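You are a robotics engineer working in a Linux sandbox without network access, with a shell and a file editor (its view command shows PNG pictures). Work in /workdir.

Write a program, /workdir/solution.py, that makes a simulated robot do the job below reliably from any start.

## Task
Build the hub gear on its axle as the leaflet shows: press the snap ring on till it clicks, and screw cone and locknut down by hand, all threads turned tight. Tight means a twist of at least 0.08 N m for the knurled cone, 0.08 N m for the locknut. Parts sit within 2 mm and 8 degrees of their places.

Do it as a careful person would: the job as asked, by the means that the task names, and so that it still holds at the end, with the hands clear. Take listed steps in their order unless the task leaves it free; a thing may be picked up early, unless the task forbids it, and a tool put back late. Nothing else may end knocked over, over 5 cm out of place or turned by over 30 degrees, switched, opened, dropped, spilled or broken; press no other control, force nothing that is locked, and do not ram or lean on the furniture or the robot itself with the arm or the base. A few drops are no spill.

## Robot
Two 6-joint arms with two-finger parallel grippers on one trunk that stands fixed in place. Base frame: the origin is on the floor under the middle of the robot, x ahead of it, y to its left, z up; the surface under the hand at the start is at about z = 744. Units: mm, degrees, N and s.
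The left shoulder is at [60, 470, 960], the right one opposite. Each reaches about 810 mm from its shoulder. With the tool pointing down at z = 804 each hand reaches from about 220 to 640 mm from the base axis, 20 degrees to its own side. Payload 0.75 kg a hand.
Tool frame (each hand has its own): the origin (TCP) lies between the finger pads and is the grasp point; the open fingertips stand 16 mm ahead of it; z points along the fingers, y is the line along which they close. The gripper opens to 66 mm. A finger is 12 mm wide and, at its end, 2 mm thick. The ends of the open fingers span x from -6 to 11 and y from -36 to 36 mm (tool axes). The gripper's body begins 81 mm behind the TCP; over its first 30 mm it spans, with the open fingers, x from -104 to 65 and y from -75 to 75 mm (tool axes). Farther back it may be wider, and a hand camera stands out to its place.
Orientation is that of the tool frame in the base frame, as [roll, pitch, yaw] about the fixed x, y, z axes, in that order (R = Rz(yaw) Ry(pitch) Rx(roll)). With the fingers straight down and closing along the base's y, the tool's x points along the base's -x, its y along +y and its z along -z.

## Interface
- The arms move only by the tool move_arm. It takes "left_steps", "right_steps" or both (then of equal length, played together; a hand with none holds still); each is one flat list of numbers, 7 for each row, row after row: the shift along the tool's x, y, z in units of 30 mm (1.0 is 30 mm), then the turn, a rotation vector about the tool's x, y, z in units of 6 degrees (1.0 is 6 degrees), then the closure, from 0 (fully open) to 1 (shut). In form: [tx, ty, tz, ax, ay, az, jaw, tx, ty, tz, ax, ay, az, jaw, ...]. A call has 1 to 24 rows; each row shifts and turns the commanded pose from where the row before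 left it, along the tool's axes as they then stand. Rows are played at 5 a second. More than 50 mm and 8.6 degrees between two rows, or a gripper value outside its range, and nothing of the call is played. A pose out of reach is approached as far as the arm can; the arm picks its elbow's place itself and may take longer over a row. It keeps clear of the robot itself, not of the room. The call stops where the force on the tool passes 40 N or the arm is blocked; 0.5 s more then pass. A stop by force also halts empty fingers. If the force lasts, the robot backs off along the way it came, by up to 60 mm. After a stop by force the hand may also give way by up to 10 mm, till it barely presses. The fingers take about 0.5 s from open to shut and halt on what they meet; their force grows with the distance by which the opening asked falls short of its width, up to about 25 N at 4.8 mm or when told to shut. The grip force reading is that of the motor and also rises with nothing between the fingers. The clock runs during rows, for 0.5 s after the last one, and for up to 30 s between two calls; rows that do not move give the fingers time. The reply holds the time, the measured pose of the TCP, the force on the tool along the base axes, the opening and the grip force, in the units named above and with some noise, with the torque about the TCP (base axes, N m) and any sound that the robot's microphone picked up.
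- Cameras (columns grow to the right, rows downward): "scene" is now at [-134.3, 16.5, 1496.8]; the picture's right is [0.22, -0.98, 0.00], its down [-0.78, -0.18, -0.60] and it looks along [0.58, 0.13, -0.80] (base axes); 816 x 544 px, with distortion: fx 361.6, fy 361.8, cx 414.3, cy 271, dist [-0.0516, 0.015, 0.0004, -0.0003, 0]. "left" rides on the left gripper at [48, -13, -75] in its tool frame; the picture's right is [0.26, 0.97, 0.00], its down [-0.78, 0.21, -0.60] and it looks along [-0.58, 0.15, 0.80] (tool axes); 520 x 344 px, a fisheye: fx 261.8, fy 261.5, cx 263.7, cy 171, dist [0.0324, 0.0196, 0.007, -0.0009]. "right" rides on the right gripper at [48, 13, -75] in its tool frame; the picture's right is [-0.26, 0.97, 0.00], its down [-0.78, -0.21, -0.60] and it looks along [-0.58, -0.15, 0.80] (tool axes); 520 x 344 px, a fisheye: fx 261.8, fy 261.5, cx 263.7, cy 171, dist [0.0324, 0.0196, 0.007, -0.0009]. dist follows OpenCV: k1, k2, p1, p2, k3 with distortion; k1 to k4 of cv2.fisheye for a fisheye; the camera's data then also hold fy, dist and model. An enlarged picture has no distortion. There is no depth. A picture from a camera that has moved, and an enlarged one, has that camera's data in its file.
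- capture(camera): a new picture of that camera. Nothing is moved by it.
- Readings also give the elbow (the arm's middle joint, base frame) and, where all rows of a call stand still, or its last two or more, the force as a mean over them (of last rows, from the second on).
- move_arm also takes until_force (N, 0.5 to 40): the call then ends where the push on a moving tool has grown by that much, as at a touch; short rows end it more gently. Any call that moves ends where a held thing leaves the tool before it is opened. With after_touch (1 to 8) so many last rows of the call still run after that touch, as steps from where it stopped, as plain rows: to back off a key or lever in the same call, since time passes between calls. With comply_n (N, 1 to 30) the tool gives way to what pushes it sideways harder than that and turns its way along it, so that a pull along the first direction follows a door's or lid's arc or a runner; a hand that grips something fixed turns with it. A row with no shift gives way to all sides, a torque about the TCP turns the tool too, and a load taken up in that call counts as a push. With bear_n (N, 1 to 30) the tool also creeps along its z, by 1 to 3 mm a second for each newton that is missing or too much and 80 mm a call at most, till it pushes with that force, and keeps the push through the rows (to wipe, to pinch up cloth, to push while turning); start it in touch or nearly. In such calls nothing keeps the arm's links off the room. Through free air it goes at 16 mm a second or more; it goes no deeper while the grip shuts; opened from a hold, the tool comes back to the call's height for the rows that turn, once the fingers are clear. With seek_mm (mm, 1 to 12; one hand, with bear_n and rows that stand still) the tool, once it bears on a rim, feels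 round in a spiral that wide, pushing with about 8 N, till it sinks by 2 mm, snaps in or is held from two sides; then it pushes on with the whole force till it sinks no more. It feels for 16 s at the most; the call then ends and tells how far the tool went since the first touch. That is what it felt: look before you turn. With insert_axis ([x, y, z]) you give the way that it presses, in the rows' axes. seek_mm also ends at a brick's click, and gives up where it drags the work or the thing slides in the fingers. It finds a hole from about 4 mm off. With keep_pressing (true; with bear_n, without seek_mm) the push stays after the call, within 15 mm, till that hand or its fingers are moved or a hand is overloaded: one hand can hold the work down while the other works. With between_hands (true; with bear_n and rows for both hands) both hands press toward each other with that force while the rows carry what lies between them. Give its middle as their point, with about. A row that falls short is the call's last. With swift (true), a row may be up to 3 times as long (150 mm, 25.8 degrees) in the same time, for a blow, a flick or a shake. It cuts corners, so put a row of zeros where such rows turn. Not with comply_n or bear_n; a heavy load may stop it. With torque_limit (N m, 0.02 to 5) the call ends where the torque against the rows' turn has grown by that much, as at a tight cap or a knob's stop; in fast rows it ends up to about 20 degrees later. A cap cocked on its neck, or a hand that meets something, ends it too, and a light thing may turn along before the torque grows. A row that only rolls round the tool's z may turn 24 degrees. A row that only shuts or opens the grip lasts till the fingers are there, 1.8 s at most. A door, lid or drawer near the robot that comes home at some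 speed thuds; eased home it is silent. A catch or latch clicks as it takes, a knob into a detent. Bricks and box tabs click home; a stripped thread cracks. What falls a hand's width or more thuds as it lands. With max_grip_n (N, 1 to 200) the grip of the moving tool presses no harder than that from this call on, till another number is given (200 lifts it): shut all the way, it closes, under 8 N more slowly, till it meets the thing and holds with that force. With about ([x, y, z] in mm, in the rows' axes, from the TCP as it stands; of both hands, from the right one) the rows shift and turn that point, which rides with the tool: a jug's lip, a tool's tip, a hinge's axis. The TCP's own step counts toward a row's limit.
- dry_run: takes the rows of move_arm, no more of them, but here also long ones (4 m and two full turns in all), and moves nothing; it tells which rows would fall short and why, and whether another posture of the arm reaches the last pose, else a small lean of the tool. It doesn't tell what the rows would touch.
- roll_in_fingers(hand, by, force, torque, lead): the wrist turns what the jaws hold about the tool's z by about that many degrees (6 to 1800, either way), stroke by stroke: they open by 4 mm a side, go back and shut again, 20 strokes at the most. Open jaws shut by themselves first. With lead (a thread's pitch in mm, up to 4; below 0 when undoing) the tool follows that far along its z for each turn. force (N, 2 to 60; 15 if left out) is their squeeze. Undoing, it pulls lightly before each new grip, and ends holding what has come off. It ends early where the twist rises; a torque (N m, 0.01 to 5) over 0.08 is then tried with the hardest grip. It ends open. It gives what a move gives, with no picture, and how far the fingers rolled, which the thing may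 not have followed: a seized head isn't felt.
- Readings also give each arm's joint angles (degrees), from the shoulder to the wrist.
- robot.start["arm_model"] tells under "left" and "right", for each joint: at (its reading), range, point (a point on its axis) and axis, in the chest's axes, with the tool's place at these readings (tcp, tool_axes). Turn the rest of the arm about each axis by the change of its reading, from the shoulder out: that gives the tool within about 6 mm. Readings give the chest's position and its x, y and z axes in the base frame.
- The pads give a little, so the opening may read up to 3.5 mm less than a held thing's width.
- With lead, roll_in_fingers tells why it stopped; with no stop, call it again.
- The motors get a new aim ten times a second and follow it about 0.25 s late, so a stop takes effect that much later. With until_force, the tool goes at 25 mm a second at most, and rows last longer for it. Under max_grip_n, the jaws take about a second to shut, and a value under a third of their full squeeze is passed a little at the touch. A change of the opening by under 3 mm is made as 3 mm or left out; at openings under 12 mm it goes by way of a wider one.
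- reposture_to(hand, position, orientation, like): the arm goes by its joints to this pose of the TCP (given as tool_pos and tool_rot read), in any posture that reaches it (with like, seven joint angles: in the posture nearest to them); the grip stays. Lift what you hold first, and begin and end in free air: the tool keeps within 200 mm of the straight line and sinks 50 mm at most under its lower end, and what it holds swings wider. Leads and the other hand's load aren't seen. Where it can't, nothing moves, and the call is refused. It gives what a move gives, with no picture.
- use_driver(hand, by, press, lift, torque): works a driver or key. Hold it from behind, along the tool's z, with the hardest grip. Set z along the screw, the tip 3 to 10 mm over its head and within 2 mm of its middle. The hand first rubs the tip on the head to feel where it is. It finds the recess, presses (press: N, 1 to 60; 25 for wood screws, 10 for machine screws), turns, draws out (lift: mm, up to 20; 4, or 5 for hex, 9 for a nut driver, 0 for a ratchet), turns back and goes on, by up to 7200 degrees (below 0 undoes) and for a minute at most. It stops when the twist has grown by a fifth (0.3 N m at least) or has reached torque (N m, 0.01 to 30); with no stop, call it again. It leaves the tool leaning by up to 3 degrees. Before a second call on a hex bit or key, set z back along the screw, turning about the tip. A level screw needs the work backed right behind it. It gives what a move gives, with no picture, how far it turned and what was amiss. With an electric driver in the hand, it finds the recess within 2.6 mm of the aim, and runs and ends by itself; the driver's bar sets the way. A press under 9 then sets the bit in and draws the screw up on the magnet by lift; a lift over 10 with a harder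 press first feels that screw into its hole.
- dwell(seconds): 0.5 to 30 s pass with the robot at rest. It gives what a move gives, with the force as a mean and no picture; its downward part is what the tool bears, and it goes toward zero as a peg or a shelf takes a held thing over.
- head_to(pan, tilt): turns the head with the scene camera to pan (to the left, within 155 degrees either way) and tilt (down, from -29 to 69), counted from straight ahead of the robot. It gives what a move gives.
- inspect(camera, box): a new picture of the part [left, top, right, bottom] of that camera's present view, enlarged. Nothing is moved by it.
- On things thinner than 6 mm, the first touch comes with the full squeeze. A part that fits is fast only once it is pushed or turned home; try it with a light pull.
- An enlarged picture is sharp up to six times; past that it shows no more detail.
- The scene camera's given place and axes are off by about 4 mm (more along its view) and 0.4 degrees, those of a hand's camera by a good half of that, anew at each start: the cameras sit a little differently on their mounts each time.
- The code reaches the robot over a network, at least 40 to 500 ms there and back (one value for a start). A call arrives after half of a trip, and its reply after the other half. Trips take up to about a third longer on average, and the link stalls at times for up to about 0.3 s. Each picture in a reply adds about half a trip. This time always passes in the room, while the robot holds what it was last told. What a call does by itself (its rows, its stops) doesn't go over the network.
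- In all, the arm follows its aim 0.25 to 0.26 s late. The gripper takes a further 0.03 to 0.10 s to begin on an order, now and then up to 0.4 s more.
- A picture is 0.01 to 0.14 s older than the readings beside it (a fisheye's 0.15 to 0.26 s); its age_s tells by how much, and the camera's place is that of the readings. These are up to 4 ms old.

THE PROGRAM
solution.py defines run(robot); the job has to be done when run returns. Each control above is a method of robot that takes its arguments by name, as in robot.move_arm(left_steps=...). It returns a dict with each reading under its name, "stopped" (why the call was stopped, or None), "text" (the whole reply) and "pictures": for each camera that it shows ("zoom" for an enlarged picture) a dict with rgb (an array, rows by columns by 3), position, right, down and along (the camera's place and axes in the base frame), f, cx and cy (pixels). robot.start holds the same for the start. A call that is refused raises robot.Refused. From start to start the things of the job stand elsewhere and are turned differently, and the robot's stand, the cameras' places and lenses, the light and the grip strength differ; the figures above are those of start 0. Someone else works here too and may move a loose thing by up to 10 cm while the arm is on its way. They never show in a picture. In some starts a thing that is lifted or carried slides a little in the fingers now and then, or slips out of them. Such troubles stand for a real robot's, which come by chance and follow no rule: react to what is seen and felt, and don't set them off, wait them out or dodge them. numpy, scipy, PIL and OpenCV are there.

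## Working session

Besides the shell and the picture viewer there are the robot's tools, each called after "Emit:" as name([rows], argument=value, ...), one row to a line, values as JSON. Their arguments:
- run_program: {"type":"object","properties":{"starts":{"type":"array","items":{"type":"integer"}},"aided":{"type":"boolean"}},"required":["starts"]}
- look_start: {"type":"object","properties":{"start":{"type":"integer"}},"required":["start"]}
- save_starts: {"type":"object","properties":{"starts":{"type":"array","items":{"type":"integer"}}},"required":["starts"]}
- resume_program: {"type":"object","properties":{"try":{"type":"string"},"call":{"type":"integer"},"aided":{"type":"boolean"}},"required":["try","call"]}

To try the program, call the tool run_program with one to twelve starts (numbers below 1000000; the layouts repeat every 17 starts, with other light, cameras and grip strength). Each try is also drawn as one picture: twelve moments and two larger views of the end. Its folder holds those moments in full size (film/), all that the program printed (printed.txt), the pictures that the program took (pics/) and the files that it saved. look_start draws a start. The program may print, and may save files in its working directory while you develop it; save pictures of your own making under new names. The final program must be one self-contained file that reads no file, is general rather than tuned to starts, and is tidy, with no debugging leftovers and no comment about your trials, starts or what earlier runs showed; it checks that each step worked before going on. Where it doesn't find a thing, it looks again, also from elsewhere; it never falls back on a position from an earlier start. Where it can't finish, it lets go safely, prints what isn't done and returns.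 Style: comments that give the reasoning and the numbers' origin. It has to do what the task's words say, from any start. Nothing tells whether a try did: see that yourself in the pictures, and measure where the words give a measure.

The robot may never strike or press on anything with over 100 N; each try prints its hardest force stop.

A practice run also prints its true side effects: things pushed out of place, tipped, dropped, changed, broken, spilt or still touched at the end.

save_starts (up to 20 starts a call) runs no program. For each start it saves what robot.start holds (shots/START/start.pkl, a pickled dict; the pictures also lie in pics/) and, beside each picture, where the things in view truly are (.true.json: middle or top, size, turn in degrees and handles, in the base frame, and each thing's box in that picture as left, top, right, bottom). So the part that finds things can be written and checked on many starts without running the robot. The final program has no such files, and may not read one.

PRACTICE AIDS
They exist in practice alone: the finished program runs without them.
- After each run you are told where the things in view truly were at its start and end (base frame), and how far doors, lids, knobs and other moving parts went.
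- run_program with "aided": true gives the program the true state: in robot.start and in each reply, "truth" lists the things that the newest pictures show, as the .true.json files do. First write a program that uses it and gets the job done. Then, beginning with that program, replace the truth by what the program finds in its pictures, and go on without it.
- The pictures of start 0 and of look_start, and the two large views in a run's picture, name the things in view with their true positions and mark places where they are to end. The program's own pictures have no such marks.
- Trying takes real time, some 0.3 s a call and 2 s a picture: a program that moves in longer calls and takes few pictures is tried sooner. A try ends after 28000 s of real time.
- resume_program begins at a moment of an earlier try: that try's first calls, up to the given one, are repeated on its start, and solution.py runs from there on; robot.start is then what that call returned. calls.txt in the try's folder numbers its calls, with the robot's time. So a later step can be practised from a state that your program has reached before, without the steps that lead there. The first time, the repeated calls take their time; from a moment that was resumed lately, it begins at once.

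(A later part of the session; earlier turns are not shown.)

Emit:
run_program(starts=[0,1,3,4,5,7,9,10,12,13,14,15])

```text
start 0: the program ran to its end; ended at 2228 s after 1708 calls; force stops 0; side effects: none; picture: runs/064_start0/film.png
truly, at the start (base frame, mm): ball cage middle [253.0, 239.0, 747.0], turned -91.0 degrees; ball cage middle [238.0, 179.0, 747.0], turned -112.0 degrees; planet carrier middle [360.0, 188.0, 753.0], turned -90.0 degrees; planet pin middle [277.0, -48.0, 754.0], turned -105.0 degrees; planet gear middle [222.0, 102.0, 753.0], turned -90.0 degrees; planet pin middle [360.0, -78.0, 754.0], turned -37.0 degrees; planet gear middle [238.0, 68.0, 749.0], turned -84.0 degrees; planet pin middle [361.0, 133.0, 754.0], turned 157.0 degrees; planet gear middle [236.0, -52.0, 749.0], turned -104.0 degrees; gear ring middle [452.0, 230.0, 755.0], turned -98.0 degrees; pawl middle [327.0, 36.0, 750.0], turned 143.0 degrees; pawl middle [331.0, -78.0, 750.0], turned -73.0 degrees; bronze clutch middle [286.0, 95.0, 752.0], turned -105.0 degrees; ball ring middle [477.0, 79.0, 753.0], turned -89.0 degrees; sprocket driver middle [369.0, -22.0, 755.0], turned -86.0 degrees; dust ring middle [442.0, -95.0, 753.0], turned -90.0 degrees
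truly, at the end (base frame, mm): ball cage middle [382.0, 70.0, 776.0], turned 17.0 degrees; ball cage middle [382.0, 70.0, 825.0], turned -75.0 degrees; planet carrier middle [382.0, 70.0, 784.0], turned 29.0 degrees; planet pin middle [374.0, 85.0, 792.0], turned -95.0 degrees; planet gear middle [398.0, 69.0, 794.0], turned -80.0 degrees; planet pin middle [373.0, 56.0, 792.0], turned 29.0 degrees; planet gear middle [374.0, 55.0, 794.0], turned 129.0 degrees; planet pin middle [399.0, 70.0, 792.0], turned 122.0 degrees; planet gear middle [374.0, 85.0, 794.0], turned 26.0 degrees; gear ring middle [382.0, 70.0, 800.0], turned 89.0 degrees; pawl middle [365.0, 71.0, 812.0], turned 89.0 degrees; pawl middle [400.0, 70.0, 812.0], turned -91.0 degrees; bronze clutch middle [382.0, 70.0, 812.0], turned 1.0 degrees; ball ring middle [382.0, 70.0, 815.0], turned -18.0 degrees; sprocket driver middle [382.0, 70.0, 831.0], turned -91.0 degrees; dust ring middle [382.0, 70.0, 833.0], turned -53.0 degrees
RESULT lean 100 fell by 19, aside 0
T: the left arm was stopped: stopped in row 3 (left hand): the held thing left the tool.
T: the snap ring does not click.
RESULT lean 100 fell by 18, aside 3
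Done: the hub is built, the snap ring has clicked, and cone and locknut are tight.

start 1: the program ran to its end; ended at 2796 s after 2115 calls; force stops 0; side effects: none; picture: runs/064_start1/film.png
truly, at the start (base frame, mm): ball cage middle [335.0, 138.0, 753.0], turned -87.0 degrees; ball cage middle [335.0, 75.0, 753.0], turned -90.0 degrees; planet carrier middle [410.0, 88.0, 753.0], turned -90.0 degrees; planet gear middle [304.0, 32.0, 749.0], turned -57.0 degrees; planet pin middle [309.0, -132.0, 754.0], turned -1.0 degrees; planet gear middle [322.0, -64.0, 749.0], turned -83.0 degrees; planet pin middle [359.0, -75.0, 754.0], turned 149.0 degrees; planet gear middle [286.0, -57.0, 749.0], turned -100.0 degrees; gear ring middle [533.0, 96.0, 755.0], turned -89.0 degrees; pawl middle [286.0, -166.0, 750.0], turned -98.0 degrees; pawl middle [430.0, -207.0, 750.0], turned -100.0 degrees; bronze clutch middle [374.0, 15.0, 750.0], turned -105.0 degrees; ball ring middle [526.0, 16.0, 753.0], turned 100.0 degrees; sprocket driver middle [426.0, -158.0, 755.0], turned -89.0 degrees; dust ring middle [492.0, -195.0, 753.0], turned -90.0 degrees; three-lug sprocket middle [538.0, -100.0, 755.0], turned -90.0 degrees
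truly, at the end (base frame, mm): ball cage middle [432.0, -30.0, 825.0], turned -89.0 degrees; ball cage middle [432.0, -30.0, 776.0], turned -27.0 degrees; planet carrier middle [432.0, -30.0, 784.0], turned -100.0 degrees; planet gear middle [426.0, -14.0, 794.0], turned -122.0 degrees; planet pin middle [426.0, -14.0, 792.0], turned -10.0 degrees; planet gear middle [449.0, -32.0, 794.0], turned 47.0 degrees; planet pin middle [448.0, -32.0, 792.0], turned -9.0 degrees; planet gear middle [421.0, -43.0, 794.0], turned -25.0 degrees; gear ring middle [432.0, -30.0, 800.0], turned -100.0 degrees; pawl middle [415.0, -26.0, 812.0], turned 79.0 degrees; pawl middle [449.0, -33.0, 812.0], turned -101.0 degrees; bronze clutch middle [432.0, -30.0, 812.0], turned -98.0 degrees; ball ring middle [432.0, -30.0, 815.0], turned 79.0 degrees; sprocket driver middle [432.0, -30.0, 831.0], turned 21.0 degrees; dust ring middle [432.0, -30.0, 833.0], turned -83.0 degrees; three-lug sprocket middle [432.0, -30.0, 836.0], turned -100.0 degrees
RESULT lean 100 fell by 17, aside -0
T: the snap ring does not click.
RESULT lean 100 fell by 19, aside -1
Done: the hub is built, the snap ring has clicked, and cone and locknut are tight.

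start 3: the program ran to its end; ended at 2431 s after 1832 calls; force stops 0; side effects: none; picture: runs/064_start3/film.png
truly, at the start (base frame, mm): ball cage middle [435.0, 38.0, 753.0], turned -90.0 degrees; ball cage middle [435.0, -25.0, 753.0], turned -90.0 degrees; planet carrier middle [510.0, -12.0, 753.0], turned -90.0 degrees; planet gear middle [381.0, -60.0, 749.0], turned -104.0 degrees; planet gear middle [405.0, -120.0, 749.0], turned -87.0 degrees; planet pin middle [513.0, -278.0, 754.0], turned 53.0 degrees; planet gear middle [377.0, -186.0, 751.0], turned -97.0 degrees; gear ring middle [617.0, 31.0, 755.0], turned -104.0 degrees; pawl middle [384.0, -280.0, 750.0], turned 45.0 degrees; bronze clutch middle [450.0, -74.0, 750.0], turned -101.0 degrees; ball ring middle [638.0, -114.0, 753.0], turned -115.0 degrees; sprocket driver middle [511.0, -221.0, 755.0], turned -54.0 degrees; dust ring middle [592.0, -295.0, 753.0], turned -90.0 degrees; three-lug sprocket middle [638.0, -200.0, 755.0], turned -90.0 degrees; snap ring middle [435.0, -290.0, 755.0], turned -90.0 degrees; knurled cone middle [458.0, -138.0, 748.0], turned -108.0 degrees
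truly, at the end (base frame, mm): ball cage middle [532.0, -130.0, 825.0], turned -151.0 degrees; ball cage middle [532.0, -130.0, 776.0], turned -76.0 degrees; planet carrier middle [532.0, -130.0, 784.0], turned 148.0 degrees; planet gear middle [548.0, -130.0, 794.0], turned -43.0 degrees; planet gear middle [524.0, -115.0, 794.0], turned -86.0 degrees; planet pin middle [549.0, -130.0, 792.0], turned -65.0 degrees; planet gear middle [523.0, -144.0, 794.0], turned -105.0 degrees; gear ring middle [532.0, -130.0, 800.0], turned -89.0 degrees; pawl middle [550.0, -130.0, 812.0], turned -89.0 degrees; bronze clutch middle [532.0, -130.0, 812.0], turned 178.0 degrees; ball ring middle [532.0, -130.0, 815.0], turned -157.0 degrees; sprocket driver middle [532.0, -130.0, 831.0], turned -89.0 degrees; dust ring middle [532.0, -130.0, 833.0], turned -96.0 degrees; three-lug sprocket middle [532.0, -130.0, 836.0], turned -90.0 degrees; snap ring middle [532.0, -130.0, 840.0], turned -22.0 degrees; knurled cone middle [532.0, -130.0, 847.0], turned -133.0 degrees
RESULT lean 100 fell by 17, aside 1
T: the snap ring does not click.
RESULT lean 100 fell by -1, aside -24
T: the fingers did not get hold of the knurled cone.
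Done: the hub is built, the snap ring has clicked, and cone and locknut are tight.

start 4: the program ran to its end; ended at 2272 s after 1658 calls; force stops 0; side effects: none; picture: runs/064_start4/film.png
truly, at the start (base frame, mm): ball cage middle [285.0, 138.0, 753.0], turned -90.0 degrees; ball cage middle [285.0, 75.0, 753.0], turned -90.0 degrees; planet carrier middle [360.0, 88.0, 753.0], turned -90.0 degrees; planet pin middle [274.0, -106.0, 754.0], turned -51.0 degrees; planet gear middle [235.0, 68.0, 749.0], turned -74.0 degrees; planet gear middle [233.0, 24.0, 749.0], turned -72.0 degrees; planet gear middle [242.0, -82.0, 749.0], turned -93.0 degrees; gear ring middle [448.0, 133.0, 755.0], turned -90.0 degrees; pawl middle [206.0, -183.0, 750.0], turned 19.0 degrees; pawl middle [350.0, -168.0, 750.0], turned 55.0 degrees; bronze clutch middle [325.0, 30.0, 750.0], turned -76.0 degrees; ball ring middle [451.0, -10.0, 753.0], turned -103.0 degrees; sprocket driver middle [402.0, -124.0, 755.0], turned -73.0 degrees; dust ring middle [442.0, -195.0, 753.0], turned -90.0 degrees; three-lug sprocket middle [488.0, -100.0, 755.0], turned -90.0 degrees; snap ring middle [285.0, -190.0, 755.0], turned -90.0 degrees
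truly, at the end (base frame, mm): ball cage middle [382.0, -30.0, 825.0], turned 179.0 degrees; ball cage middle [382.0, -30.0, 776.0], turned -141.0 degrees; planet carrier middle [382.0, -30.0, 784.0], turned -90.0 degrees; planet pin middle [398.0, -30.0, 792.0], turned 162.0 degrees; planet gear middle [373.0, -15.0, 794.0], turned 3.0 degrees; planet gear middle [373.0, -44.0, 794.0], turned 149.0 degrees; planet gear middle [399.0, -30.0, 794.0], turned -115.0 degrees; gear ring middle [382.0, -30.0, 800.0], turned -91.0 degrees; pawl middle [400.0, -30.0, 812.0], turned -91.0 degrees; pawl middle [365.0, -29.0, 812.0], turned 89.0 degrees; bronze clutch middle [382.0, -30.0, 812.0], turned -93.0 degrees; ball ring middle [382.0, -30.0, 815.0], turned -31.0 degrees; sprocket driver middle [382.0, -30.0, 831.0], turned -91.0 degrees; dust ring middle [382.0, -30.0, 833.0], turned -30.0 degrees; three-lug sprocket middle [382.0, -30.0, 836.0], turned -90.0 degrees; snap ring middle [382.0, -30.0, 840.0], turned -139.0 degrees
RESULT lean 100 fell by 28, aside -30
T: the snap ring does not click.
RESULT lean 100 fell by 18, aside -3
Done: the hub is built, the snap ring has clicked, and cone and locknut are tight.

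start 5: the program ran to its end; ended at 2401 s after 1738 calls; force stops 0; side effects: none; picture: runs/064_start5/film.png
truly, at the start (base frame, mm): ball cage middle [385.0, 88.0, 753.0], turned -90.0 degrees; ball cage middle [341.0, 28.0, 747.0], turned -87.0 degrees; planet carrier middle [460.0, 37.0, 753.0], turned -96.0 degrees; planet gear middle [323.0, -36.0, 751.0], turned -94.0 degrees; planet pin middle [424.0, -147.0, 754.0], turned -28.0 degrees; planet gear middle [345.0, -183.0, 749.0], turned -96.0 degrees; planet gear middle [322.0, -148.0, 753.0], turned -90.0 degrees; gear ring middle [541.0, 84.0, 755.0], turned -99.0 degrees; pawl middle [477.0, -233.0, 750.0], turned 79.0 degrees; pawl middle [536.0, -148.0, 750.0], turned -147.0 degrees; bronze clutch middle [377.0, -20.0, 752.0], turned -86.0 degrees; ball ring middle [587.0, -9.0, 753.0], turned 23.0 degrees; sprocket driver middle [477.0, -159.0, 755.0], turned -102.0 degrees; dust ring middle [542.0, -245.0, 753.0], turned -90.0 degrees; three-lug sprocket middle [588.0, -150.0, 755.0], turned -90.0 degrees; snap ring middle [385.0, -240.0, 755.0], turned -90.0 degrees
truly, at the end (base frame, mm): ball cage middle [482.0, -80.0, 825.0], turned -126.0 degrees; ball cage middle [482.0, -80.0, 776.0], turned 113.0 degrees; planet carrier middle [482.0, -80.0, 784.0], turned 148.0 degrees; planet gear middle [499.0, -80.0, 794.0], turned -177.0 degrees; planet pin middle [474.0, -65.0, 792.0], turned -82.0 degrees; planet gear middle [473.0, -93.0, 794.0], turned 159.0 degrees; planet gear middle [474.0, -65.0, 794.0], turned -159.0 degrees; gear ring middle [482.0, -80.0, 800.0], turned -90.0 degrees; pawl middle [500.0, -80.0, 812.0], turned -90.0 degrees; bronze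 clutch middle [482.0, -80.0, 812.0], turned -179.0 degrees; ball ring middle [482.0, -80.0, 815.0], turned 5.0 degrees; sprocket driver middle [482.0, -80.0, 831.0], turned -90.0 degrees; dust ring middle [482.0, -80.0, 833.0], turned -78.0 degrees; three-lug sprocket middle [482.0, -80.0, 836.0], turned -90.0 degrees; snap ring middle [482.0, -80.0, 840.0], turned 67.0 degrees; knurled cone middle [482.0, -80.0, 847.0], turned -54.0 degrees
RESULT lean 100 fell by 18, aside 3
T: the snap ring does not click.
RESULT lean 100 fell by 20, aside 4
Done: the hub is built, the snap ring has clicked, and cone and locknut are tight.

start 7: the program ran to its end; ended at 2881 s after 2121 calls; force stops 0; side effects: none; picture: runs/064_start7/film.png
truly, at the start (base frame, mm): ball cage middle [385.0, 138.0, 753.0], turned -90.0 degrees; ball cage middle [385.0, 75.0, 753.0], turned -90.0 degrees; planet carrier middle [460.0, 88.0, 753.0], turned -90.0 degrees; planet gear middle [342.0, 50.0, 749.0], turned -68.0 degrees; planet gear middle [418.0, 18.0, 749.0], turned -90.0 degrees; planet gear middle [326.0, -34.0, 749.0], turned -85.0 degrees; gear ring middle [555.0, 123.0, 755.0], turned -95.0 degrees; pawl middle [339.0, -179.0, 750.0], turned 70.0 degrees; pawl middle [535.0, -82.0, 750.0], turned 155.0 degrees; bronze clutch middle [365.0, -4.0, 750.0], turned -106.0 degrees; ball ring middle [595.0, 17.0, 753.0], turned -113.0 degrees; sprocket driver middle [457.0, -177.0, 755.0], turned -87.0 degrees; dust ring middle [542.0, -195.0, 753.0], turned -90.0 degrees; three-lug sprocket middle [588.0, -100.0, 755.0], turned -90.0 degrees; snap ring middle [385.0, -190.0, 755.0], turned -90.0 degrees; knurled cone middle [452.0, -121.0, 748.0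], turned -81.0 degrees
truly, at the end (base frame, mm): ball cage middle [482.0, -30.0, 825.0], turned -165.0 degrees; ball cage middle [482.0, -30.0, 776.0], turned -82.0 degrees; planet carrier middle [482.0, -30.0, 784.0], turned 146.0 degrees; planet gear middle [475.0, -15.0, 794.0], turned -127.0 degrees; planet gear middle [499.0, -31.0, 794.0], turned -114.0 degrees; planet gear middle [472.0, -44.0, 794.0], turned -108.0 degrees; gear ring middle [482.0, -30.0, 800.0], turned -93.0 degrees; pawl middle [500.0, -31.0, 812.0], turned -92.0 degrees; bronze clutch middle [482.0, -30.0, 812.0], turned 178.0 degrees; ball ring middle [482.0, -30.0, 815.0], turned -97.0 degrees; sprocket driver middle [482.0, -30.0, 831.0], turned 27.0 degrees; dust ring middle [482.0, -30.0, 833.0], turned -98.0 degrees; three-lug sprocket middle [482.0, -30.0, 836.0], turned -93.0 degrees; snap ring middle [482.0, -30.0, 840.0], turned -47.0 degrees; knurled cone middle [482.0, -30.0, 847.0], turned -116.0 degrees; locknut middle [482.0, -30.0, 856.0], turned 30.0 degrees
RESULT lean 100 fell by 17, aside -1
T: the snap ring does not click.
RESULT lean 100 fell by 17, aside 0
  r = _umath_linalg.det(a, signature=signature)
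T: SVD did not converge.
Done: the hub is built, the snap ring has clicked, and cone and locknut are tight.

start 9: the program ran to its end; ended at 1963 s after 1564 calls; force stops 0; side effects: none; picture: runs/064_start9/film.png
truly, at the start (base frame, mm): ball cage middle [385.0, 38.0, 753.0], turned -90.0 degrees; ball cage middle [385.0, -25.0, 753.0], turned -90.0 degrees; planet carrier middle [460.0, -12.0, 753.0], turned -90.0 degrees; planet pin middle [413.0, -161.0, 754.0], turned 153.0 degrees; planet gear middle [333.0, -64.0, 749.0], turned -104.0 degrees; planet pin middle [438.0, -180.0, 754.0], turned -46.0 degrees; planet gear middle [333.0, -152.0, 751.0], turned -98.0 degrees; planet gear middle [322.0, -198.0, 753.0], turned -90.0 degrees; gear ring middle [545.0, -27.0, 755.0], turned 96.0 degrees; pawl middle [332.0, -282.0, 750.0], turned -100.0 degrees; bronze clutch middle [385.0, -88.0, 754.0], turned -90.0 degrees; ball ring middle [580.0, -109.0, 753.0], turned -1.0 degrees; sprocket driver middle [447.0, -250.0, 756.0], turned -93.0 degrees; dust ring middle [542.0, -295.0, 753.0], turned -90.0 degrees; three-lug sprocket middle [588.0, -200.0, 755.0], turned -90.0 degrees; snap ring middle [385.0, -290.0, 755.0], turned -90.0 degrees
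truly, at the end (base frame, mm): ball cage middle [482.0, -130.0, 825.0], turned -44.0 degrees; ball cage middle [482.0, -130.0, 776.0], turned -91.0 degrees; planet carrier middle [482.0, -130.0, 784.0], turned -91.0 degrees; planet pin middle [473.0, -144.0, 792.0], turned -122.0 degrees; planet gear middle [474.0, -115.0, 794.0], turned -117.0 degrees; planet pin middle [498.0, -130.0, 792.0], turned 128.0 degrees; planet gear middle [498.0, -130.0, 794.0], turned -80.0 degrees; planet gear middle [473.0, -144.0, 794.0], turned -92.0 degrees; gear ring middle [482.0, -130.0, 800.0], turned 89.0 degrees; pawl middle [499.0, -131.0, 812.0], turned -91.0 degrees; bronze clutch middle [482.0, -130.0, 812.0], turned -89.0 degrees; ball ring middle [482.0, -130.0, 815.0], turned -9.0 degrees; sprocket driver middle [482.0, -130.0, 831.0], turned 26.0 degrees; dust ring middle [482.0, -130.0, 833.0], turned -87.0 degrees; three-lug sprocket middle [482.0, -130.0, 836.0], turned -93.0 degrees; snap ring middle [482.0, -130.0, 840.0], turned 141.0 degrees
RESULT lean 100 fell by 20, aside 7
T: the snap ring does not click.
RESULT lean 100 fell by 19, aside -2
Done: the hub is built, the snap ring has clicked, and cone and locknut are tight.

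start 10: the program ran to its end; ended at 2101 s after 1707 calls; force stops 0; side effects: none; picture: runs/064_start10/film.png
truly, at the start (base frame, mm): ball cage middle [335.0, 38.0, 753.0], turned -90.0 degrees; ball cage middle [335.0, -25.0, 753.0], turned -90.0 degrees; planet carrier middle [410.0, -12.0, 753.0], turned -90.0 degrees; planet pin middle [371.0, -58.0, 754.0], turned -55.0 degrees; planet gear middle [272.0, -98.0, 753.0], turned -90.0 degrees; planet pin middle [423.0, -80.0, 754.0], turned 102.0 degrees; planet gear middle [300.0, -154.0, 749.0], turned -69.0 degrees; planet pin middle [488.0, -201.0, 754.0], turned 35.0 degrees; planet gear middle [284.0, -262.0, 749.0], turned -96.0 degrees; gear ring middle [491.0, 28.0, 755.0], turned -98.0 degrees; pawl middle [481.0, -231.0, 750.0], turned 83.0 degrees; pawl middle [353.0, -179.0, 750.0], turned -128.0 degrees; bronze clutch middle [367.0, -94.0, 750.0], turned -94.0 degrees; ball ring middle [520.0, -96.0, 753.0], turned 23.0 degrees; sprocket driver middle [414.0, -209.0, 755.0], turned -80.0 degrees; dust ring middle [492.0, -295.0, 753.0], turned -90.0 degrees
truly, at the end (base frame, mm): ball cage middle [432.0, -130.0, 825.0], turned -160.0 degrees; ball cage middle [432.0, -130.0, 776.0], turned -19.0 degrees; planet carrier middle [432.0, -130.0, 784.0], turned -91.0 degrees; planet gear middle [423.0, -144.0, 794.0], turned 153.0 degrees; planet gear middle [448.0, -130.0, 794.0], turned -64.0 degrees; planet gear middle [424.0, -116.0, 794.0], turned 46.0 degrees; gear ring middle [432.0, -130.0, 800.0], turned -89.0 degrees; pawl middle [415.0, -130.0, 812.0], turned 91.0 degrees; bronze clutch middle [432.0, -130.0, 812.0], turned -92.0 degrees; ball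 ring middle [432.0, -130.0, 815.0], turned -32.0 degrees; sprocket driver middle [432.0, -130.0, 831.0], turned -91.0 degrees; dust ring middle [432.0, -130.0, 833.0], turned -38.0 degrees; three-lug sprocket middle [432.0, -130.0, 836.0], turned 149.0 degrees; snap ring middle [432.0, -130.0, 840.0], turned 68.0 degrees; knurled cone middle [432.0, -130.0, 847.0], turned 28.0 degrees; locknut middle [432.0, -130.0, 856.0], turned 90.0 degrees
RESULT lean 100 fell by 16, aside 0
T: the snap ring does not click.
RESULT lean 100 fell by 19, aside -3
T: the locknut is not where it was.
Done: the hub is built, the snap ring has clicked, and cone and locknut are tight.

start 12: the program ran to its end; ended at 2770 s after 1729 calls; force stops 0; side effects: none; picture: runs/064_start12/film.png
truly, at the start (base frame, mm): ball cage middle [385.0, 38.0, 753.0], turned -90.0 degrees; ball cage middle [385.0, -25.0, 753.0], turned -90.0 degrees; planet carrier middle [460.0, -12.0, 753.0], turned -90.0 degrees; planet pin middle [430.0, -221.0, 754.0], turned 88.0 degrees; planet gear middle [331.0, -115.0, 749.0], turned -95.0 degrees; planet pin middle [347.0, -13.0, 754.0], turned -49.0 degrees; planet gear middle [326.0, -164.0, 749.0], turned -86.0 degrees; planet pin middle [467.0, -226.0, 754.0], turned -50.0 degrees; planet gear middle [341.0, -237.0, 749.0], turned -82.0 degrees; gear ring middle [573.0, -20.0, 755.0], turned 115.0 degrees; pawl middle [420.0, -151.0, 750.0], turned -57.0 degrees; pawl middle [415.0, -186.0, 750.0], turned 104.0 degrees; bronze clutch middle [385.0, -88.0, 754.0], turned -90.0 degrees; ball ring middle [573.0, -103.0, 753.0], turned 88.0 degrees; sprocket driver middle [461.0, -273.0, 755.0], turned -76.0 degrees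; dust ring middle [542.0, -295.0, 753.0], turned -90.0 degrees
truly, at the end (base frame, mm): ball cage middle [482.0, -130.0, 825.0], turned -33.0 degrees; ball cage middle [482.0, -130.0, 776.0], turned -137.0 degrees; planet carrier middle [482.0, -130.0, 784.0], turned 151.0 degrees; planet pin middle [499.0, -130.0, 792.0], turned 171.0 degrees; planet gear middle [473.0, -116.0, 794.0], turned -111.0 degrees; planet pin middle [473.0, -116.0, 792.0], turned -163.0 degrees; planet gear middle [498.0, -130.0, 794.0], turned -7.0 degrees; planet gear middle [473.0, -144.0, 794.0], turned 48.0 degrees; gear ring middle [482.0, -130.0, 800.0], turned 91.0 degrees; pawl middle [500.0, -130.0, 812.0], turned -89.0 degrees; pawl middle [465.0, -131.0, 812.0], turned 91.0 degrees; bronze clutch middle [482.0, -130.0, 812.0], turned -89.0 degrees; ball ring middle [482.0, -130.0, 815.0], turned 90.0 degrees; sprocket driver middle [482.0, -130.0, 831.0], turned 31.0 degrees; dust ring middle [482.0, -130.0, 833.0], turned -89.0 degrees; three-lug sprocket middle [482.0, -130.0, 836.0], turned -89.0 degrees
RESULT lean 100 fell by 18, aside -2
T: the snap ring has tipped in the fingers.
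T: the snap ring does not click.
RESULT lean 100 fell by 17, aside 2
Done: the hub is built, the snap ring has clicked, and cone and locknut are tight.

start 13: the program ran to its end; ended at 2053 s after 1600 calls; force stops 0; side effects: none; picture: runs/064_start13/film.png
truly, at the start (base frame, mm): ball cage middle [285.0, 138.0, 753.0], turned -90.0 degrees; ball cage middle [285.0, 75.0, 753.0], turned -90.0 degrees; planet carrier middle [360.0, 88.0, 753.0], turned -90.0 degrees; planet pin middle [446.0, 41.0, 754.0], turned -82.0 degrees; planet gear middle [246.0, 21.0, 749.0], turned -88.0 degrees; planet gear middle [328.0, -126.0, 749.0], turned -77.0 degrees; planet pin middle [417.0, -129.0, 754.0], turned -25.0 degrees; planet gear middle [249.0, -83.0, 749.0], turned -75.0 degrees; gear ring middle [457.0, 98.0, 755.0], turned 108.0 degrees; pawl middle [252.0, -39.0, 750.0], turned 111.0 degrees; pawl middle [296.0, -97.0, 750.0], turned 63.0 degrees; bronze clutch middle [290.0, 33.0, 750.0], turned -96.0 degrees; ball ring middle [485.0, -15.0, 753.0], turned -164.0 degrees; sprocket driver middle [373.0, -180.0, 755.0], turned -90.0 degrees; dust ring middle [442.0, -195.0, 753.0], turned -90.0 degrees; three-lug sprocket middle [488.0, -100.0, 755.0], turned -90.0 degrees
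truly, at the end (base frame, mm): ball cage middle [382.0, -30.0, 825.0], turned 155.0 degrees; ball cage middle [382.0, -30.0, 776.0], turned -67.0 degrees; planet carrier middle [382.0, -30.0, 784.0], turned -91.0 degrees; planet pin middle [374.0, -15.0, 792.0], turned -89.0 degrees; planet gear middle [399.0, -30.0, 794.0], turned -69.0 degrees; planet gear middle [374.0, -16.0, 794.0], turned -159.0 degrees; planet pin middle [399.0, -30.0, 792.0], turned 145.0 degrees; planet gear middle [373.0, -44.0, 794.0], turned -176.0 degrees; gear ring middle [382.0, -30.0, 800.0], turned 89.0 degrees; pawl middle [365.0, -30.0, 812.0], turned 89.0 degrees; pawl middle [399.0, -31.0, 812.0], turned -91.0 degrees; bronze clutch middle [382.0, -30.0, 812.0], turned 177.0 degrees; ball ring middle [382.0, -30.0, 815.0], turned -153.0 degrees; sprocket driver middle [382.0, -30.0, 831.0], turned 28.0 degrees; dust ring middle [382.0, -30.0, 833.0], turned 52.0 degrees; three-lug sprocket middle [382.0, -30.0, 836.0], turned -92.0 degrees
RESULT lean 100 fell by 19, aside -1
T: the snap ring does not click.
RESULT lean 100 fell by 18, aside 3
Done: the hub is built, the snap ring has clicked, and cone and locknut are tight.

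start 14: the program ran to its end; ended at 2661 s after 1632 calls; force stops 0; side effects: none; picture: runs/064_start14/film.png
truly, at the start (base frame, mm): ball cage middle [335.0, 238.0, 753.0], turned -90.0 degrees; ball cage middle [335.0, 175.0, 753.0], turned -90.0 degrees; planet carrier middle [410.0, 188.0, 753.0], turned -90.0 degrees; planet pin middle [335.0, 207.0, 754.0], turned 7.0 degrees; planet gear middle [288.0, 105.0, 749.0], turned -102.0 degrees; planet pin middle [281.0, 165.0, 754.0], turned 8.0 degrees; planet gear middle [301.0, 38.0, 749.0], turned -88.0 degrees; planet pin middle [426.0, 132.0, 754.0], turned 100.0 degrees; planet gear middle [288.0, -5.0, 749.0], turned -104.0 degrees; gear ring middle [506.0, 215.0, 755.0], turned -100.0 degrees; pawl middle [453.0, 130.0, 750.0], turned -54.0 degrees; pawl middle [465.0, -48.0, 750.0], turned 172.0 degrees; bronze clutch middle [344.0, 130.0, 750.0], turned -86.0 degrees; ball ring middle [524.0, 110.0, 753.0], turned -30.0 degrees; sprocket driver middle [429.0, 2.0, 755.0], turned -91.0 degrees; dust ring middle [492.0, -95.0, 753.0], turned -90.0 degrees
truly, at the end (base frame, mm): ball cage middle [432.0, 70.0, 776.0], turned 65.0 degrees; ball cage middle [432.0, 70.0, 825.0], turned 47.0 degrees; planet carrier middle [432.0, 70.0, 784.0], turned 29.0 degrees; planet gear middle [424.0, 56.0, 794.0], turned -69.0 degrees; planet gear middle [424.0, 85.0, 794.0], turned 172.0 degrees; planet gear middle [448.0, 70.0, 794.0], turned -92.0 degrees; gear ring middle [432.0, 70.0, 800.0], turned -92.0 degrees; pawl middle [414.0, 71.0, 812.0], turned 88.0 degrees; pawl middle [449.0, 69.0, 812.0], turned -92.0 degrees; bronze clutch middle [432.0, 70.0, 812.0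], turned 179.0 degrees; ball ring middle [432.0, 70.0, 815.0], turned -56.0 degrees; sprocket driver middle [432.0, 70.0, 831.0], turned -91.0 degrees; dust ring middle [432.0, 70.0, 833.0], turned -7.0 degrees; three-lug sprocket middle [432.0, 70.0, 836.0], turned -91.0 degrees; snap ring middle [432.0, 70.0, 840.0], turned -40.0 degrees; knurled cone middle [432.0, 70.0, 847.0], turned -116.0 degrees
RESULT lean 100 fell by 18, aside -3
T: the snap ring does not click.
RESULT lean 100 fell by 18, aside -4
Done: the hub is built, the snap ring has clicked, and cone and locknut are tight.

start 15: the program ran to its end; ended at 2916 s after 1842 calls; force stops 0; side effects: none; picture: runs/064_start15/film.png
truly, at the start (base frame, mm): ball cage middle [335.0, 138.0, 753.0], turned -90.0 degrees; ball cage middle [286.0, 95.0, 751.0], turned -91.0 degrees; planet carrier middle [410.0, 88.0, 753.0], turned -90.0 degrees; planet gear middle [294.0, 31.0, 749.0], turned -96.0 degrees; planet pin middle [277.0, -56.0, 754.0], turned -159.0 degrees; planet gear middle [283.0, -169.0, 749.0], turned -103.0 degrees; planet gear middle [272.0, -98.0, 753.0], turned -90.0 degrees; gear ring middle [535.0, 118.0, 755.0], turned -97.0 degrees; pawl middle [284.0, -4.0, 750.0], turned -107.0 degrees; pawl middle [388.0, -209.0, 750.0], turned -127.0 degrees; bronze clutch middle [375.0, 30.0, 750.0], turned -90.0 degrees; ball ring middle [521.0, -14.0, 753.0], turned 102.0 degrees; sprocket driver middle [421.0, -117.0, 755.0], turned -66.0 degrees; dust ring middle [492.0, -195.0, 753.0], turned -96.0 degrees; three-lug sprocket middle [538.0, -100.0, 755.0], turned -90.0 degrees; snap ring middle [335.0, -190.0, 755.0], turned -90.0 degrees
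truly, at the end (base frame, mm): ball cage middle [432.0, -30.0, 825.0], turned 172.0 degrees; ball cage middle [432.0, -30.0, 776.0], turned -68.0 degrees; planet carrier middle [432.0, -30.0, 784.0], turned -92.0 degrees; planet gear middle [424.0, -15.0, 794.0], turned -154.0 degrees; planet pin middle [424.0, -15.0, 792.0], turned -131.0 degrees; planet gear middle [448.0, -31.0, 794.0], turned -13.0 degrees; planet gear middle [422.0, -44.0, 794.0], turned 136.0 degrees; gear ring middle [432.0, -30.0, 800.0], turned -91.0 degrees; pawl middle [414.0, -29.0, 812.0], turned 88.0 degrees; pawl middle [449.0, -30.0, 812.0], turned -92.0 degrees; bronze clutch middle [432.0, -30.0, 812.0], turned 180.0 degrees; ball ring middle [432.0, -30.0, 815.0], turned 99.0 degrees; sprocket driver middle [432.0, -30.0, 831.0], turned -93.0 degrees; dust ring middle [432.0, -30.0, 833.0], turned -74.0 degrees; three-lug sprocket middle [432.0, -30.0, 836.0], turned -93.0 degrees; snap ring middle [432.0, -30.0, 840.0], turned 124.0 degrees
RESULT lean 100 fell by 18, aside 1
T: the right arm was stopped: stopped in row 6 (right hand): the held thing left the tool.
T: the ball ring is not where it was.
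T: the snap ring does not click.
RESULT lean 100 fell by 18, aside 0
Done: the hub is built, the snap ring has clicked, and cone and locknut are tight.
```

```bash
cd /workdir; cp -r src src_bak_064; grep -n "built \|choose\|stroke\|Trouble\|check three\|check sprock\|twists" runs/064_start1/log.txt | sed -n '/choose gear ring/,$p' | cut -c1-190 | grep -v "twists 0.0. 0.0. 0.0. 0.0. 0.0. 0.0. 0.0. 0.0. 0.0. 0.0. .* 0.0. w" | head -90
```

```text
202:  choose gear ring direct 3.7 pick 1.4 seat 1.6 lean 0
217:  choose pawl direct 2.6 pick 0.8 seat 1.7 lean 0
225:    built gear ring score 0.71 [ -1.43  -0.1   -0.91  -0.1   -0.22 179.86]
231:    built gear ring score 0.68 [  -1.18   -0.78   -0.87    0.05   -0.04 -178.5 ]
233:  choose pawl direct 3.6 pick 0.7 seat 2.3 lean 0
241:    built gear ring score 0.82 [  -0.84   -0.82   -0.66    0.18    0.07 -178.16]
247:    built gear ring score 0.78 [  -1.13   -0.96   -0.82    0.18    0.1  -178.  ]
249:  choose bronze clutch direct 3.9 pick 1.1 seat 2.4 lean 0
265:  choose ball ring direct 4.2 pick 2.1 seat 1.5 lean 0
273:    built gear ring score 0.75 [  -0.77   -0.4    -0.76   -0.14    0.14 -178.04]
278:    built gear ring score 0.76 [  -1.      0.56   -0.92   -0.02    0.24 -178.16]
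286:  choose ball cage direct 5.6 pick 1.8 seat 2.6 lean 0
294:    built ball ring score 0.79 [   0.4    -0.55    0.08   -0.11    0.28 -102.35]
299:    built ball ring score 0.78 [   0.48   -0.3    -0.02   -0.12    0.26 -102.35]
308:  choose ball cage direct 5.0 pick 2.3 seat 2.6 lean 5
319:    built ball ring score 0.89 [   2.08    0.33    0.21    0.43    0.18 -102.34]
324:    built ball ring score 0.86 [   1.94    0.21    0.22    0.36   -0.18 -102.34]
329:    built ball ring score 0.82 [   1.73    0.09    0.56    0.24   -0.09 -102.34]
334:    built ball ring score 0.85 [   1.71   -0.01    0.35    0.32   -0.16 -102.33]
339:    built ball ring score 0.85 [   1.73    0.1     0.45    0.29   -0.12 -102.32]
344:    built ball ring score 0.85 [   1.7     0.34    0.11    0.25   -0.29 -102.32]
349:    built ball ring score 0.86 [   1.46    0.34    0.44    0.36   -0.27 -102.32]
354:    built ball ring score 0.87 [   1.53    0.31    0.35    0.36   -0.2  -102.32]
359:    built ball ring score 0.86 [   1.41    0.07    0.47    0.38   -0.23 -102.33]
368:  choose ball cage direct 5.1 pick 2.3 seat 2.8 lean 7
378:    built ball ring score 0.87 [   0.66   -2.06   -0.15    0.37   -0.15 -102.33]
385:    built ball ring score 0.84 [   0.93   -2.14    0.16    0.18    0.01 -102.34]
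390:    built ball ring score 0.85 [   0.78   -2.02    0.13    0.16    0.03 -102.34]
395:    built ball ring score 0.84 [   0.96   -2.16    0.13    0.19   -0.01 -102.34]
400:    built ball ring score 0.82 [   1.02   -2.09   -0.09    0.19   -0.03 -102.34]
405:    built ball ring score 0.85 [   1.29   -2.01    0.1     0.39   -0.1  -102.34]
410:    built ball ring score 0.85 [   1.22   -2.02   -0.07    0.16   -0.02 -102.34]
415:    built ball ring score 0.86 [   1.11   -1.99   -0.07    0.19   -0.01 -102.34]
420:    built ball ring score 0.83 [   1.06   -2.3    -0.16    0.19   -0.05 -102.34]
425:    built ball ring score 0.82 [   1.04   -2.06   -0.19    0.18   -0.03 -102.34]
430:    built ball ring score 0.85 [   1.29   -1.85   -0.01    0.31   -0.1  -102.33]
435:    built ball ring score 0.85 [   0.89   -2.21    0.05    0.18   -0.   -102.33]
444:  choose ball cage direct 4.9 pick 2.2 seat 2.6 lean 6
452:    built ball ring score 0.79 [   0.99   -0.87    0.03    0.16    0.14 -102.32]
459:  choose sprocket driver direct 2.4 pick 0.8 seat 1.5 lean 0
472:    check sprocket driver score 0.76 [ 0.09 -0.    1.09 -0.18 -0.02  0.16]
474:  choose dust ring direct 2.8 pick 1.2 seat 1.4 lean 0
482:    built sprocket driver score 0.85 [   0.06   -0.68   -0.69    0.57   -0.44 -119.89]
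489:  choose three-lug sprocket direct 5.5 pick 1.5 seat 3.7 lean 0
497:    built sprocket driver score 0.71 [   0.25    0.42   -1.08    0.48   -0.03 -119.81]
502:    built sprocket driver score 0.73 [  -0.01    0.59   -1.2     1.15   -0.1  -119.6 ]
507:    built sprocket driver score 0.71 [   0.08    0.57   -1.11    0.63   -0.39 -119.47]
512:    built sprocket driver score 0.73 [   0.07    0.47   -1.11    1.13   -0.06 -119.75]
518:    check three-lug sprocket score 0.89 [ 0.06  0.23  2.32  0.19 -0.15  0.02]
520:  choose snap ring direct 5.4 pick 2.2 seat 2.7 lean 1
528:    built sprocket driver score 0.75 [   0.27    0.12   -1.25    0.92   -0.21 -119.78]
535:  stroke snap ring right by 6 tilt -10 cost 3.2
567:  choose snap ring direct 8.6 pick 2.8 seat 0.7 lean 0
582:Trouble: the snap ring does not click.
589:  choose snap ring direct 5.2 pick 2.0 seat 2.7 lean 1
597:    built sprocket driver score 0.78 [   0.06   -0.38   -1.04    0.89   -0.44 -128.4 ]
604:  stroke snap ring right by 6 tilt -10 cost 3.2
615:  choose knurled cone direct 2.6 pick 1.3 seat 1.2 lean 0
630:  stroke knurled cone right by -300 tilt 2 cost 1.6
635:    twists 0.06 0.06 0.05 0.08 0.09 0.06 0.1 0.06 0.09 0.09 0.06 0.07 0.02 0.04 0.09 0.08 0.1 0.11 0.09 0.05 w 22.7  [ 0.37 -0.43 -0.83]
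637:  stroke knurled cone right by -300 tilt 2 cost 1.5
652:  stroke knurled cone right by -300 tilt 2 cost 1.5
657:    twists 0.08 0.07 0.07 0.05 0.08 0.06 0.1 0.09 0.09 0.08 0.09 0.04 0.11 0.07 0.06 0.09 0.07 0.09 0.07 0.1 w 22.6  [ 0.11 -0.16 -0.78]
659:  stroke knurled cone right by -300 tilt 2 cost 1.5
665:    twists 0.08 0.04 0.12 0.11 0.06 0.09 0.1 0.1 0.08 0.07 0.03 0.08 0.05 0.05 0.08 0.06 0.1 0.08 0.09 0.09 w 22.7  [ 0.75 -0.1  -1.03]
667:  stroke knurled cone right by -300 tilt 2 cost 1.5
672:    twists 0.04 0.1 0.07 0.09 0.05 0.09 0.09 0.11 0.11 0.11 0.09 0.02 0.05 0.08 0.06 0.08 0.12 0.11 0.08 0.09 w 22.6  [-0.29  0.06 -0.99]
674:  stroke knurled cone right by -300 tilt 2 cost 1.5
679:    twists 0.08 0.07 0.13 0.05 0.08 0.04 0.11 0.1 0.09 0.04 0.04 0.08 0.08 0.08 0.08 0.06 0.09 0.09 0.15 0.18 w 22.6  [ 0.47 -0.52 -0.73]
681:  stroke knurled cone right by -300 tilt 2 cost 1.5
688:    twists 0.24 0.31 0.27 0.25 w 22.3  [-2.17  0.67  0.12]
691:  choose locknut direct 4.1 pick 2.1 seat 1.9 lean 15
706:  stroke locknut right by -240 tilt 2 cost 2.4
713:    twists 0.06 0.06 0.05 0.09 0.06 0.07 0.05 0.08 0.08 0.06 0.05 0.1 0.06 0.09 0.06 0.1 w 16.1  [ 0.47 -0.16 -0.82]
715:  stroke locknut right by -240 tilt 2 cost 2.4
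722:    twists 0.07 0.07 0.09 0.07 0.08 0.09 0.07 0.1 0.08 0.13 0.11 0.08 0.1 0.05 0.05 0.06 w 15.9  [ 1.62 -0.9  -0.69]
724:  stroke locknut right by -240 tilt 2 cost 2.2
732:    twists 0.1 0.07 0.05 0.07 0.1 0.07 0.07 0.09 0.04 0.08 0.08 0.1 0.05 0.07 0.0 0.08 w 16.1  [-1.36  0.33 -0.62]
734:  stroke locknut right by -240 tilt 2 cost 2.3
739:    twists 0.07 0.13 0.12 0.06 0.11 0.09 0.1 0.06 0.05 0.05 0.06 0.04 0.05 0.07 0.11 0.11 w 16.1  [-0.68  0.54 -0.69]
741:  stroke locknut right by -240 tilt 2 cost 2.2
746:    twists 0.08 0.14 0.09 0.09 0.09 0.1 0.06 0.1 0.08 0.03 0.08 0.06 0.03 0.1 0.06 0.06 w 16.1  [ 0.69 -0.33 -0.7 ]
748:  stroke locknut right by -240 tilt 2 cost 2.2
756:  stroke locknut right by -240 tilt 2 cost 2.2
763:    twists 0.09 0.08 0.11 0.09 0.1 0.08 0.12 0.07 0.08 0.08 0.08 0.07 0.05 0.07 0.08 0.11 w 16.1  [-0.85  0.1  -0.35]
765:  stroke locknut right by -240 tilt 2 cost 2.3
770:    twists 0.08 0.09 0.09 0.09 0.04 0.12 0.11 0.04 0.08 0.05 0.07 0.06 0.03 0.12 0.11 0.05 w 16.1  [ 0.51 -0.37 -0.95]
772:  stroke locknut right by -240 tilt 2 cost 2.2
777:    twists 0.05 0.09 0.09 0.11 0.09 0.1 0.1 0.06 0.08 0.08 0.05 0.06 0.06 0.07 0.17 0.2 0.22 0.52 w 16.6  [ 0.69 -0.29 -0.47]
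```

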